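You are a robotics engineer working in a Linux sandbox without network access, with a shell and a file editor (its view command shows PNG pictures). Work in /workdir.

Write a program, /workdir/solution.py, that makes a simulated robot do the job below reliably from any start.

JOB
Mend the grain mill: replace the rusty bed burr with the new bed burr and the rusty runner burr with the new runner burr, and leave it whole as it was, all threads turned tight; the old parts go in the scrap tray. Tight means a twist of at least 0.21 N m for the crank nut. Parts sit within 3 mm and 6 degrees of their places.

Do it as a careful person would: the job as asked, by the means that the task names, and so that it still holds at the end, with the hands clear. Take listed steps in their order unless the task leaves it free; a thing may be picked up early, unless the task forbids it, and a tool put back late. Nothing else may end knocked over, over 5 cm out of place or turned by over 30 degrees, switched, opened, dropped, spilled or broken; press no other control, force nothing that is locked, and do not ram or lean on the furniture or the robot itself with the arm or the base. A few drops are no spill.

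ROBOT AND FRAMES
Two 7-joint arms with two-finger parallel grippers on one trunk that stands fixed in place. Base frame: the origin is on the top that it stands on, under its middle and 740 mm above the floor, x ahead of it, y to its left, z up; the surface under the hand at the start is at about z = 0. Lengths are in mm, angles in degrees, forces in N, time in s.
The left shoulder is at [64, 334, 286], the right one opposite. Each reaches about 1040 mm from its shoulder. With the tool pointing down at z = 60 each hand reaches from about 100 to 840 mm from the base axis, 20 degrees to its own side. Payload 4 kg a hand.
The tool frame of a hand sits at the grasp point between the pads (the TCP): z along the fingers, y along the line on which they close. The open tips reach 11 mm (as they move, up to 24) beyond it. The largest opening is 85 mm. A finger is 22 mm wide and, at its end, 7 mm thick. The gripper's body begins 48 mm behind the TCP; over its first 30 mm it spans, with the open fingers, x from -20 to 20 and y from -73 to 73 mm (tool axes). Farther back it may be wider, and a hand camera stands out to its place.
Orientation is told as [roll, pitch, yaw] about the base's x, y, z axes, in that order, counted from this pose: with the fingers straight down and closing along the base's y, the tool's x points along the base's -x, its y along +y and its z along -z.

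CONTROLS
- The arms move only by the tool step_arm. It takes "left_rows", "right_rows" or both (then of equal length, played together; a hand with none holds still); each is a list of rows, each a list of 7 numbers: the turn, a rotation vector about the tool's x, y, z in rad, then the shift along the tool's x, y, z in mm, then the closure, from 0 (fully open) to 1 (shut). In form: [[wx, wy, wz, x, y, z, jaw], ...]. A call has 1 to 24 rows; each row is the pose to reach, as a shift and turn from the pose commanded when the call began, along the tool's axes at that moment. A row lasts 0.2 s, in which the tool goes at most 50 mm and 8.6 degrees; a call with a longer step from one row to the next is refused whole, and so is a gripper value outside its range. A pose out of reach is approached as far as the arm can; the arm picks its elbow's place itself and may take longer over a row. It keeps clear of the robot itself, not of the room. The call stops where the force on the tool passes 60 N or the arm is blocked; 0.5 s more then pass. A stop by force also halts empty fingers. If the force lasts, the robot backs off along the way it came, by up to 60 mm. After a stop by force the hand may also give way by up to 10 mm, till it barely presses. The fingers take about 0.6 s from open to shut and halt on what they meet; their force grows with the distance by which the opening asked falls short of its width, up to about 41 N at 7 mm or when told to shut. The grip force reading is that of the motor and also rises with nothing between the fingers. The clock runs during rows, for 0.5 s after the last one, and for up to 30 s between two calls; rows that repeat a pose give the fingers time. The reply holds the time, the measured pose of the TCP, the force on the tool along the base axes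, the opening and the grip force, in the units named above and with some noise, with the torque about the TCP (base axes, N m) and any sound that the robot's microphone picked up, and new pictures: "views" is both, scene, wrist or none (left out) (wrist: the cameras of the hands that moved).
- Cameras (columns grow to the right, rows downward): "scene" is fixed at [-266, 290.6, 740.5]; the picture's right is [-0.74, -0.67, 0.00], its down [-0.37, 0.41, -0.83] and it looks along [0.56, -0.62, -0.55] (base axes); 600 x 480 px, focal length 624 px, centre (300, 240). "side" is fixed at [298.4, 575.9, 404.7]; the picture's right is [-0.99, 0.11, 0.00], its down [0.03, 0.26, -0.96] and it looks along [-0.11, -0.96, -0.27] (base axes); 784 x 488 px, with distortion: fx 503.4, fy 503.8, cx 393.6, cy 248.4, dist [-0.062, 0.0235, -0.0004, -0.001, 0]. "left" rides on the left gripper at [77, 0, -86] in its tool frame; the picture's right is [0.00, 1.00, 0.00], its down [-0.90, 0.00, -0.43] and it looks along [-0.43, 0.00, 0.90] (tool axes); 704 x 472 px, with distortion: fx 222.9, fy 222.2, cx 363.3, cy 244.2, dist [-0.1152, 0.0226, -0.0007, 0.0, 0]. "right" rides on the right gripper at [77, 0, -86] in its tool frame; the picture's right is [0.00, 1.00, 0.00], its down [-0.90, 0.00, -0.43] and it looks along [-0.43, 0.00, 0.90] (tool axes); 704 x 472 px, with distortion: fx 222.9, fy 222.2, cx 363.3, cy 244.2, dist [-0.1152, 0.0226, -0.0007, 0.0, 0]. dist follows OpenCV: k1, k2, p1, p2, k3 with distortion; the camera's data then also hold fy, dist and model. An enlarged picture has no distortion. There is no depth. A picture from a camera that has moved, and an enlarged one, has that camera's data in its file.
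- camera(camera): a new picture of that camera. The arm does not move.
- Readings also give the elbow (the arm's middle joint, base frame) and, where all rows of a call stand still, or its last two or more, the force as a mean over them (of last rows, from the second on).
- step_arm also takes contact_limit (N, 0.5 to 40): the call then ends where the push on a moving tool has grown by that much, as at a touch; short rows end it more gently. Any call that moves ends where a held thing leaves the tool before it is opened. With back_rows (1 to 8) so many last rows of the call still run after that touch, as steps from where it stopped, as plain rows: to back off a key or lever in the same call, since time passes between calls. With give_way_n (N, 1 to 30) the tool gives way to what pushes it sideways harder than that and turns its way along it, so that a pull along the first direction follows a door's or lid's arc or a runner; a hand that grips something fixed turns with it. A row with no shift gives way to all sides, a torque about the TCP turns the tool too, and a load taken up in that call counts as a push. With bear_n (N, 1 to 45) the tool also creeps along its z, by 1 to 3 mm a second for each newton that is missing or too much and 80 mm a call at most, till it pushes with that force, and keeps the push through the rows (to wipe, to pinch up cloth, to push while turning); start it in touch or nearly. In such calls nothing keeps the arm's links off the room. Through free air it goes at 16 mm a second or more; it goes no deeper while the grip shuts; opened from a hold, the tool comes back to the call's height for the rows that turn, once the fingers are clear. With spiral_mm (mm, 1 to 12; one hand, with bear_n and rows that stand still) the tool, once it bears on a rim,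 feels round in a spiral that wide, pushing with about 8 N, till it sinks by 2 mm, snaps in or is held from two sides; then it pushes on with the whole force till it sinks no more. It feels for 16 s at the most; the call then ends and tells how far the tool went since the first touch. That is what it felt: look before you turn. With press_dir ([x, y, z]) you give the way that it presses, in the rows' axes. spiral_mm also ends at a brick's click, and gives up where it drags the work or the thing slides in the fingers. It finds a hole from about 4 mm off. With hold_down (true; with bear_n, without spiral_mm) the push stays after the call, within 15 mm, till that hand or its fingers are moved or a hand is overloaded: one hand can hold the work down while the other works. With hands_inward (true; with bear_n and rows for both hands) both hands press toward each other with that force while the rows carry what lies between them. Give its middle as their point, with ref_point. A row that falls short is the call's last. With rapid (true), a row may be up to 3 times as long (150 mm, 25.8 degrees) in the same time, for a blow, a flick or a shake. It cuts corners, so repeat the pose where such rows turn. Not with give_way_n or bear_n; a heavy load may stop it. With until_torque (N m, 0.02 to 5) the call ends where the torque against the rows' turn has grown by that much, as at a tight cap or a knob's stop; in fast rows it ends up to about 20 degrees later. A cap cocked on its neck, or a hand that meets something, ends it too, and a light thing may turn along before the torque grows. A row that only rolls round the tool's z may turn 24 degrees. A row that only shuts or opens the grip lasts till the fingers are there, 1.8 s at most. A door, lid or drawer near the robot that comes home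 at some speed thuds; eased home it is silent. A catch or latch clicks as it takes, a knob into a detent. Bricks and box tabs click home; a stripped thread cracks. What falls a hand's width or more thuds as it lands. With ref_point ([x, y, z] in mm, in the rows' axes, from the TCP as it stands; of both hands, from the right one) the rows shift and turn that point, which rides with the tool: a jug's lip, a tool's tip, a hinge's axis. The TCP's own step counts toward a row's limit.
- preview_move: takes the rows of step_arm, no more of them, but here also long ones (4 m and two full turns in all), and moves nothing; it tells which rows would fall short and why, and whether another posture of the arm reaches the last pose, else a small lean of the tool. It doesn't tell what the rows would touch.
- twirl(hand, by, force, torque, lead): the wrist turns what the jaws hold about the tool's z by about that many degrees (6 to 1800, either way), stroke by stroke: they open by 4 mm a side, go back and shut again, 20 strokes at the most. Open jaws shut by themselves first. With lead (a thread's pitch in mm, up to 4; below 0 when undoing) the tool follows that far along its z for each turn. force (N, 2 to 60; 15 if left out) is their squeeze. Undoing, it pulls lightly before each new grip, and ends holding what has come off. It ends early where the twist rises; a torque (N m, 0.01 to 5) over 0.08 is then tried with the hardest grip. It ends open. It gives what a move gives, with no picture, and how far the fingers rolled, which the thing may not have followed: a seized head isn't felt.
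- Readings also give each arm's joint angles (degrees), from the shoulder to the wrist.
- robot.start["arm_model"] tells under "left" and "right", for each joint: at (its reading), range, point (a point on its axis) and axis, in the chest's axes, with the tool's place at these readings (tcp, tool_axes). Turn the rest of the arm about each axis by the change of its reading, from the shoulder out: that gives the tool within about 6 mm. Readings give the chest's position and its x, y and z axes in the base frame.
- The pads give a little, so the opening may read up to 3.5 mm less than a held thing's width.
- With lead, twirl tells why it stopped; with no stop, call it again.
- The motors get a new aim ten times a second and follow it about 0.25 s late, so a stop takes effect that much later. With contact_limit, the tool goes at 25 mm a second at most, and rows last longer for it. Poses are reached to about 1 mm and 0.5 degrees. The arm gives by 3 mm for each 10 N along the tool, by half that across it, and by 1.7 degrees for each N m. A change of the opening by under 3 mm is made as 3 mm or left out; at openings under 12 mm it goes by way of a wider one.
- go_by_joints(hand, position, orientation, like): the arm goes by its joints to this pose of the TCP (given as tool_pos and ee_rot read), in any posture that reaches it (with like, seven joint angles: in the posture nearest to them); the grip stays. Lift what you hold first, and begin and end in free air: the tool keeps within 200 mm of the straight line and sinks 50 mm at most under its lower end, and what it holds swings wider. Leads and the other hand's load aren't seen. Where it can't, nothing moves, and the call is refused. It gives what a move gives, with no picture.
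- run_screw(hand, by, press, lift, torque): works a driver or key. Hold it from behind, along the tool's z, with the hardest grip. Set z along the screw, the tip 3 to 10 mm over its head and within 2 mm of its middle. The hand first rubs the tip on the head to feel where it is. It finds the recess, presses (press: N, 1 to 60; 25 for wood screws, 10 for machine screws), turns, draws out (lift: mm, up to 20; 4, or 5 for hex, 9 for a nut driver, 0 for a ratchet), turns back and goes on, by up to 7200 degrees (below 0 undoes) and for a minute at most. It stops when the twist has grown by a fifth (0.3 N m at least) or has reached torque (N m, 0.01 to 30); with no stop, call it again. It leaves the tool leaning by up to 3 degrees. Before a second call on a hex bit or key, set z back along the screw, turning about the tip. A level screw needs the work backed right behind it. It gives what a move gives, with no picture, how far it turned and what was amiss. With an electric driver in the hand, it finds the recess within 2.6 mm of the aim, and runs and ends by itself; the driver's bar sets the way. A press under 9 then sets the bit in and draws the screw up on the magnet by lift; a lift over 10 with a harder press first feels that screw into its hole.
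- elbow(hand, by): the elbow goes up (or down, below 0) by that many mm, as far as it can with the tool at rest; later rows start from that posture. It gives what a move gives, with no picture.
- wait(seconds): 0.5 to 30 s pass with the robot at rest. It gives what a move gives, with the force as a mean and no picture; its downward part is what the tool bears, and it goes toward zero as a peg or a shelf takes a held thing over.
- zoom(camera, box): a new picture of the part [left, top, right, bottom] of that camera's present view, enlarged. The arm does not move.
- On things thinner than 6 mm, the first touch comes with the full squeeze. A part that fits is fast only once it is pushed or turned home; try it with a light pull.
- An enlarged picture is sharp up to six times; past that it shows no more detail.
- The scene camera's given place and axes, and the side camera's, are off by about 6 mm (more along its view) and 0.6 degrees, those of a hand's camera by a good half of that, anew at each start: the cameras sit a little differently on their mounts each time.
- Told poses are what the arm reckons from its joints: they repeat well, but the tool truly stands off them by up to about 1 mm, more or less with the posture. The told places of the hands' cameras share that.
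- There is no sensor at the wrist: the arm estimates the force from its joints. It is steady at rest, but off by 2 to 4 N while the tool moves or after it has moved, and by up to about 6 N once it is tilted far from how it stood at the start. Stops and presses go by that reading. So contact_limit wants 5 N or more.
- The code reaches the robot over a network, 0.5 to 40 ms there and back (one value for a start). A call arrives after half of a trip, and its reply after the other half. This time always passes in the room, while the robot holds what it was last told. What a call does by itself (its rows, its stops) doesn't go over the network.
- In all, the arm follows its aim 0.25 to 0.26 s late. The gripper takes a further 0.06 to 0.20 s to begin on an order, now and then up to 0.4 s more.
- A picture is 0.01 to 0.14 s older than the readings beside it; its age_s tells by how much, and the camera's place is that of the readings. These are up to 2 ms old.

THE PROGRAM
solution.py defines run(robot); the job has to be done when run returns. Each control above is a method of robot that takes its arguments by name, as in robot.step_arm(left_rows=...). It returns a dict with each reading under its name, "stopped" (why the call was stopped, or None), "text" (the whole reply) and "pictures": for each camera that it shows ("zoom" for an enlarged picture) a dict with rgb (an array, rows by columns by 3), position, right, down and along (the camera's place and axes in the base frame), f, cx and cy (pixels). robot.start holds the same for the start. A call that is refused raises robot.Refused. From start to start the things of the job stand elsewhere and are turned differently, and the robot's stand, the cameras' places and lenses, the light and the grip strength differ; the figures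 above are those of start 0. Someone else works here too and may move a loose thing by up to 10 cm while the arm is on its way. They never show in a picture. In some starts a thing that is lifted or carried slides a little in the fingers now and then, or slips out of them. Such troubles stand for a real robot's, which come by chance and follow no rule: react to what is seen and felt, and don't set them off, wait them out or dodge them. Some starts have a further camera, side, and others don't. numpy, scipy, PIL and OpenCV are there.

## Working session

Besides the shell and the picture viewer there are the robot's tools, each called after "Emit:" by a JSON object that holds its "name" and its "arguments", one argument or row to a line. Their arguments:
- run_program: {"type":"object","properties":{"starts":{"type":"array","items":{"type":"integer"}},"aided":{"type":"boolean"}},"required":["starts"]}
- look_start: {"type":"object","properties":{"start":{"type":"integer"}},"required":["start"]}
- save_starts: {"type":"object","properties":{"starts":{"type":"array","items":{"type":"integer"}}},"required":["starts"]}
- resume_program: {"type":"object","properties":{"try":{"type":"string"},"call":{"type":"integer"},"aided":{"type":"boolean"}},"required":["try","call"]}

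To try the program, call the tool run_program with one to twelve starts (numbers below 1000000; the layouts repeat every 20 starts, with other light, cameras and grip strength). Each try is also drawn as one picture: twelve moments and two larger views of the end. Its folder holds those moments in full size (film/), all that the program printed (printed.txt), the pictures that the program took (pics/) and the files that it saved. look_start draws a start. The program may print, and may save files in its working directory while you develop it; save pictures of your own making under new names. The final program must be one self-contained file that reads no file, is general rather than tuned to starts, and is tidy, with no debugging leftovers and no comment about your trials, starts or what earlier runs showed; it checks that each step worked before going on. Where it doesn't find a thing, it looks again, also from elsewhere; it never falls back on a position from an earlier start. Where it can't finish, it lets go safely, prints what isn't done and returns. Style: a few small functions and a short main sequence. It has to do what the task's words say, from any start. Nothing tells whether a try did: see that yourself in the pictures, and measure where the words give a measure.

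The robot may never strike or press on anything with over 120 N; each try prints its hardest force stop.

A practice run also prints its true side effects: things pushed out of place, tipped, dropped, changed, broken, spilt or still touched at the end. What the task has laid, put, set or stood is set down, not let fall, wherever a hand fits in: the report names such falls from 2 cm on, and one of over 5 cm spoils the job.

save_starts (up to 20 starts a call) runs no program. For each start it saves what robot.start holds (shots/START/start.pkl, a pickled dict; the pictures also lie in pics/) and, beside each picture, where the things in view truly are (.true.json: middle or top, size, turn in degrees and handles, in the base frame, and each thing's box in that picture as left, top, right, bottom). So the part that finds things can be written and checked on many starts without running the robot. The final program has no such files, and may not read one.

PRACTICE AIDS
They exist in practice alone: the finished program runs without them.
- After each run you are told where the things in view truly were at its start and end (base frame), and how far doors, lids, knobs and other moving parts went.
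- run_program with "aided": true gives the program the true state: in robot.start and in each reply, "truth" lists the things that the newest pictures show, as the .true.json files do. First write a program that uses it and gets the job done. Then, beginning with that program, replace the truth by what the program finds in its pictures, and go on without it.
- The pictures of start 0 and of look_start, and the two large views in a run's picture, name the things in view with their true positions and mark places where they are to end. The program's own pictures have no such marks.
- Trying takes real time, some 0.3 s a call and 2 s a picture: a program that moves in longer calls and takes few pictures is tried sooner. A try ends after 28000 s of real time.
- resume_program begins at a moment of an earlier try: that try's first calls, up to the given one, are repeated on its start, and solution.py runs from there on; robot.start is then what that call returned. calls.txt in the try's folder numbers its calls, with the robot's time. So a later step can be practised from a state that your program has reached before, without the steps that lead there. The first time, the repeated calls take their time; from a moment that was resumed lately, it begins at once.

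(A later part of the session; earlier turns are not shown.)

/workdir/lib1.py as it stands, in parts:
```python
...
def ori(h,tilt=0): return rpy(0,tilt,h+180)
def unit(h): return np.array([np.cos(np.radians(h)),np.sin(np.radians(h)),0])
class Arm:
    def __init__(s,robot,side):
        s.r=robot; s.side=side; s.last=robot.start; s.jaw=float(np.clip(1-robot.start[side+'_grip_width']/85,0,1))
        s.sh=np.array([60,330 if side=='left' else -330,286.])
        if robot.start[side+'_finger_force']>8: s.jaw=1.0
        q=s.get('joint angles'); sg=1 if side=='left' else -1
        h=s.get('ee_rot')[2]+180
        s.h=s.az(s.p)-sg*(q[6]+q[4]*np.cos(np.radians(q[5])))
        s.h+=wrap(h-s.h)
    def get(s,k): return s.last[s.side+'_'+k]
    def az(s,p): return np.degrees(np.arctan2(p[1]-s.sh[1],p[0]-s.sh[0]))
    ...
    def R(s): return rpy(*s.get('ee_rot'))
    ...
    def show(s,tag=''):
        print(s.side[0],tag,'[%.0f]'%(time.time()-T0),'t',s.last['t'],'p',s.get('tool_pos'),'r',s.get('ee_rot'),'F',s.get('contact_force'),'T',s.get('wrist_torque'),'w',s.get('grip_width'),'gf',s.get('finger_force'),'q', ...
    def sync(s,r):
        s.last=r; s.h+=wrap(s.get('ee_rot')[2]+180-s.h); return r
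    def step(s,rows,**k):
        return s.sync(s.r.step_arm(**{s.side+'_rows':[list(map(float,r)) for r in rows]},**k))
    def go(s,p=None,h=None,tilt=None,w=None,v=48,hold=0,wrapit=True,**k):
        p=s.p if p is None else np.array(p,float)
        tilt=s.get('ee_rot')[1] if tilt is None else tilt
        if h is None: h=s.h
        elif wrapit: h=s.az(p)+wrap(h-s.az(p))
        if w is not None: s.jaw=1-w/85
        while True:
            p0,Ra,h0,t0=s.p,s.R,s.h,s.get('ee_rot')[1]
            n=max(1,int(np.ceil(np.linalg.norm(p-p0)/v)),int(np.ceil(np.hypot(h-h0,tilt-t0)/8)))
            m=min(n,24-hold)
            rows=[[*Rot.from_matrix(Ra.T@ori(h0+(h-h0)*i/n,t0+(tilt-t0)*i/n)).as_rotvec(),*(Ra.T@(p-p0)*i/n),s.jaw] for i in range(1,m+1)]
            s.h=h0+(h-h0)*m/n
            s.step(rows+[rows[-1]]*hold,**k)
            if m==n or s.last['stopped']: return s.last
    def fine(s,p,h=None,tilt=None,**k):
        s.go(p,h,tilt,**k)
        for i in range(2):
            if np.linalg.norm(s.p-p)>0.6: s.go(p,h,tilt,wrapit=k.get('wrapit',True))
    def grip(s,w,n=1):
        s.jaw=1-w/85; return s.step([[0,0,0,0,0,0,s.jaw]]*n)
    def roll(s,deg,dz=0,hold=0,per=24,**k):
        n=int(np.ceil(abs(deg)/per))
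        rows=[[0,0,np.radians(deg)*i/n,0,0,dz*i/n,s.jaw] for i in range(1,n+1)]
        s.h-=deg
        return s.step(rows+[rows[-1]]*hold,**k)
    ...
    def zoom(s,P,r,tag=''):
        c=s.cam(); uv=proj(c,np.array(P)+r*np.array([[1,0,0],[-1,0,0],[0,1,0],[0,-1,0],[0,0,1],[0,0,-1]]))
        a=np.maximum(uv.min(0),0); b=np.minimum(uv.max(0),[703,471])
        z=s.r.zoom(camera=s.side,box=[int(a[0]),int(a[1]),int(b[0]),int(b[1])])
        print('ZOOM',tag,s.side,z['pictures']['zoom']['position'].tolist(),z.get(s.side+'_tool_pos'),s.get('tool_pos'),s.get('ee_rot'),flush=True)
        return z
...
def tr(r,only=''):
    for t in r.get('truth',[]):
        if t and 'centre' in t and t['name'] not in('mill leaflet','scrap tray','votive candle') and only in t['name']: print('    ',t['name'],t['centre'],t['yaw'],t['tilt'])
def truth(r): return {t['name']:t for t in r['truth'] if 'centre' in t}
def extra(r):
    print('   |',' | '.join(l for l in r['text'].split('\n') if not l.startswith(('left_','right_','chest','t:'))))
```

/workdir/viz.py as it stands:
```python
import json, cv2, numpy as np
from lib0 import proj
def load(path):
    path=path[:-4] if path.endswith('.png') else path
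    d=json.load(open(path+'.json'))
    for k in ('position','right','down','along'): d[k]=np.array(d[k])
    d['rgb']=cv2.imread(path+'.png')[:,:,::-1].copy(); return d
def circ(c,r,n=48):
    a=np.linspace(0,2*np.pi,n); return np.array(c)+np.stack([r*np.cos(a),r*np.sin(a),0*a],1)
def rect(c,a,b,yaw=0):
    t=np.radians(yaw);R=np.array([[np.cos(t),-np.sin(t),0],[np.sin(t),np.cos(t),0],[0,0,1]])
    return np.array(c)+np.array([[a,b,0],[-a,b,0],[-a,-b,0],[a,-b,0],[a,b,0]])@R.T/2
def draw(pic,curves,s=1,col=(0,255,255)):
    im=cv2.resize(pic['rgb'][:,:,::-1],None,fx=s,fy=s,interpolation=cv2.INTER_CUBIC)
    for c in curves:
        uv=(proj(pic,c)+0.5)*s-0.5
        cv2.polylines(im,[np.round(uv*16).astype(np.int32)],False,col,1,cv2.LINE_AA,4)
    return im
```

View /workdir/tmp/a.png

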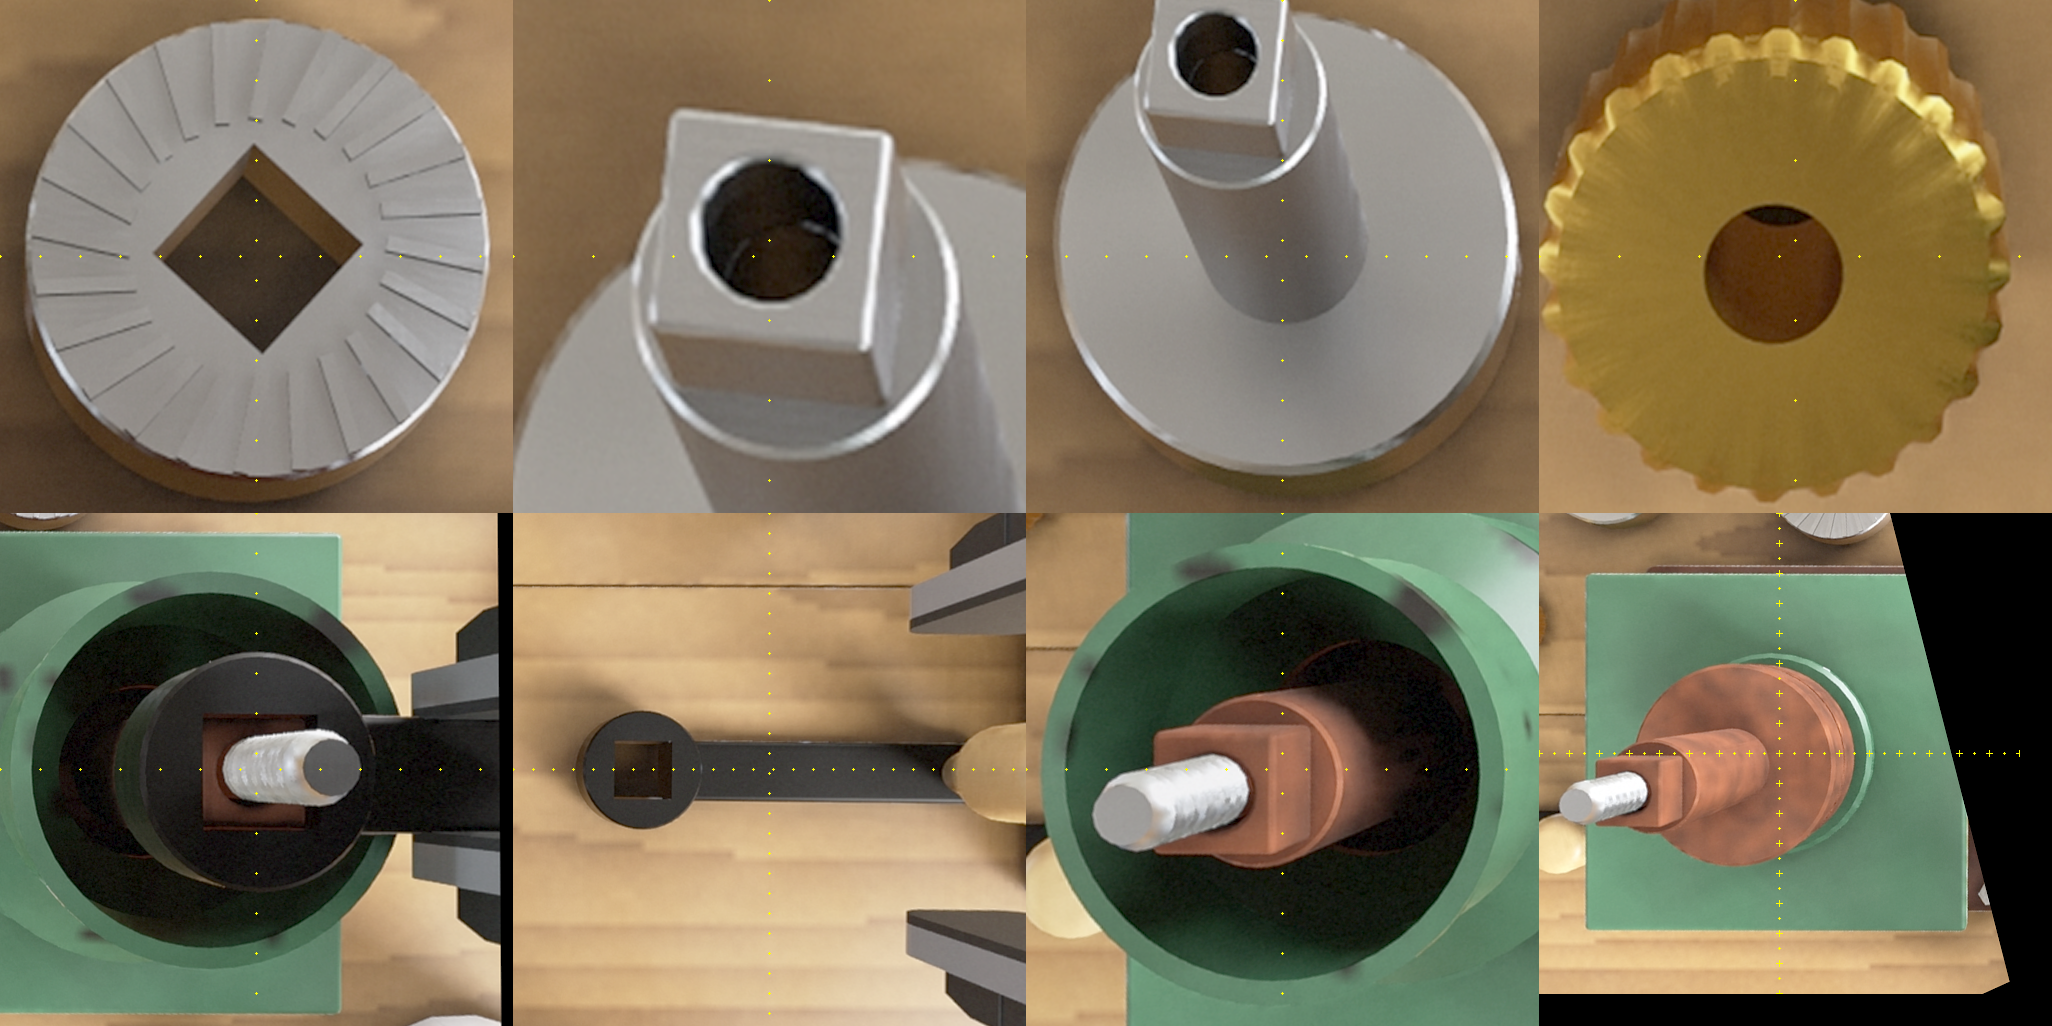

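```bash
cd /workdir
python3 - <<'E'
s=open('lib1.py').read()
s=s.replace("        while True:\n","        for _ in range(3):\n")
s=s.replace("    def step(s,rows,**k):\n","    def step(s,rows,**k):\n        if s.last['t']>s.budget: raise RuntimeError('budget')\n")
s=s.replace("class Arm:\n","class Arm:\n    budget=150\n")
open('lib1.py','w').write(s)
E
cat > ex6.py <<'E'
def run(robot):
    L=Arm(robot,'left'); Rr=Arm(robot,'right'); T=truth(robot.start); Z=np.array([0,0,1.])
    M=np.array(T['crank nut']['centre'])*[1,1,0]; N=M+189*Z
    pol=lambda A,az,r,z: A.sh*[1,1,0]+r*unit(az)+z*Z
    Rr.go(pol(Rr,-55,330,450),-55,0,views='wrist'); Rr.show('park')
    L.go(pol(L,-45,280,420),-45,0,views='wrist'); L.show('survey')
    az=L.az(M)
    for turn,z,off,tilt in [(0,330,0,0),(0,250,0,35),(-90,240,0,0),(0,240,-50,0),(90,240,0,0)]:
        L.go(M+z*Z+off*unit(az+turn),az+turn,tilt,hold=1,views='wrist'); L.show('view'); L.zoom(N,25,'cal')
    t=time.time()
    def prev(p,h,tilt):
        r=robot.preview_move(left_rows=[[*Rot.from_matrix(L.R.T@ori(h,tilt)).as_rotvec(),*(L.R.T@(np.array(p)-L.p)),0]])
        print('PREVIEW',p,'%.1f'%(time.time()-t),{k:v for k,v in r.items() if k!='text'},r['text'][:600])
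    key=tuple(T['new bed burr']['centre'][:2])
    if key==(305,-182):
        prev([200,0,240],-60,0); prev([9,-130,30],-90,35); prev([120,280,30],-60,0); prev([230,-470,30],-80,0)
        L.go(M+240*Z,az+60,0,w=42); L.fine(M+201.5*Z,az+60,0); L.zoom(N,25,'nut')
        L.grip(23,2); L.show('grip')
        for k in range(6): L.roll(4,hold=1); L.show('tighten')
        L.grip(0,2); L.show('grip')
        for k in range(10): L.roll(5,hold=1); L.show('tighten'); extra(L.last)
        tr(L.zoom(N,25,'nut'),'crank')
    if key==(157,74):
        L.go(M+240*Z,az,0,w=42); L.fine(M+201.5*Z,az,0)
        L.grip(23,2); L.show('grip')
        for k in range(5): L.roll(-4,hold=1); L.show('loosen')
        L.roll(-60); L.show('loosen'); tr(L.zoom(N,25,'nut'),'crank')
        L.roll(120,per=6,until_torque=0.3,hold=2); L.show('tighten'); tr(L.zoom(N,25,'nut'),'crank')
        L.roll(-70); L.show('loosen'); tr(L.zoom(N,25,'nut'),'crank')
        L.sync(robot.twirl(hand='left',by=200,force=20,lead=1.25,torque=0.35)); L.show('twirl'); extra(L.last); tr(L.zoom(N,25,'nut'),'crank')
E
cat lib1.py ex6.py > solution.py
```

```text
(no output)
```

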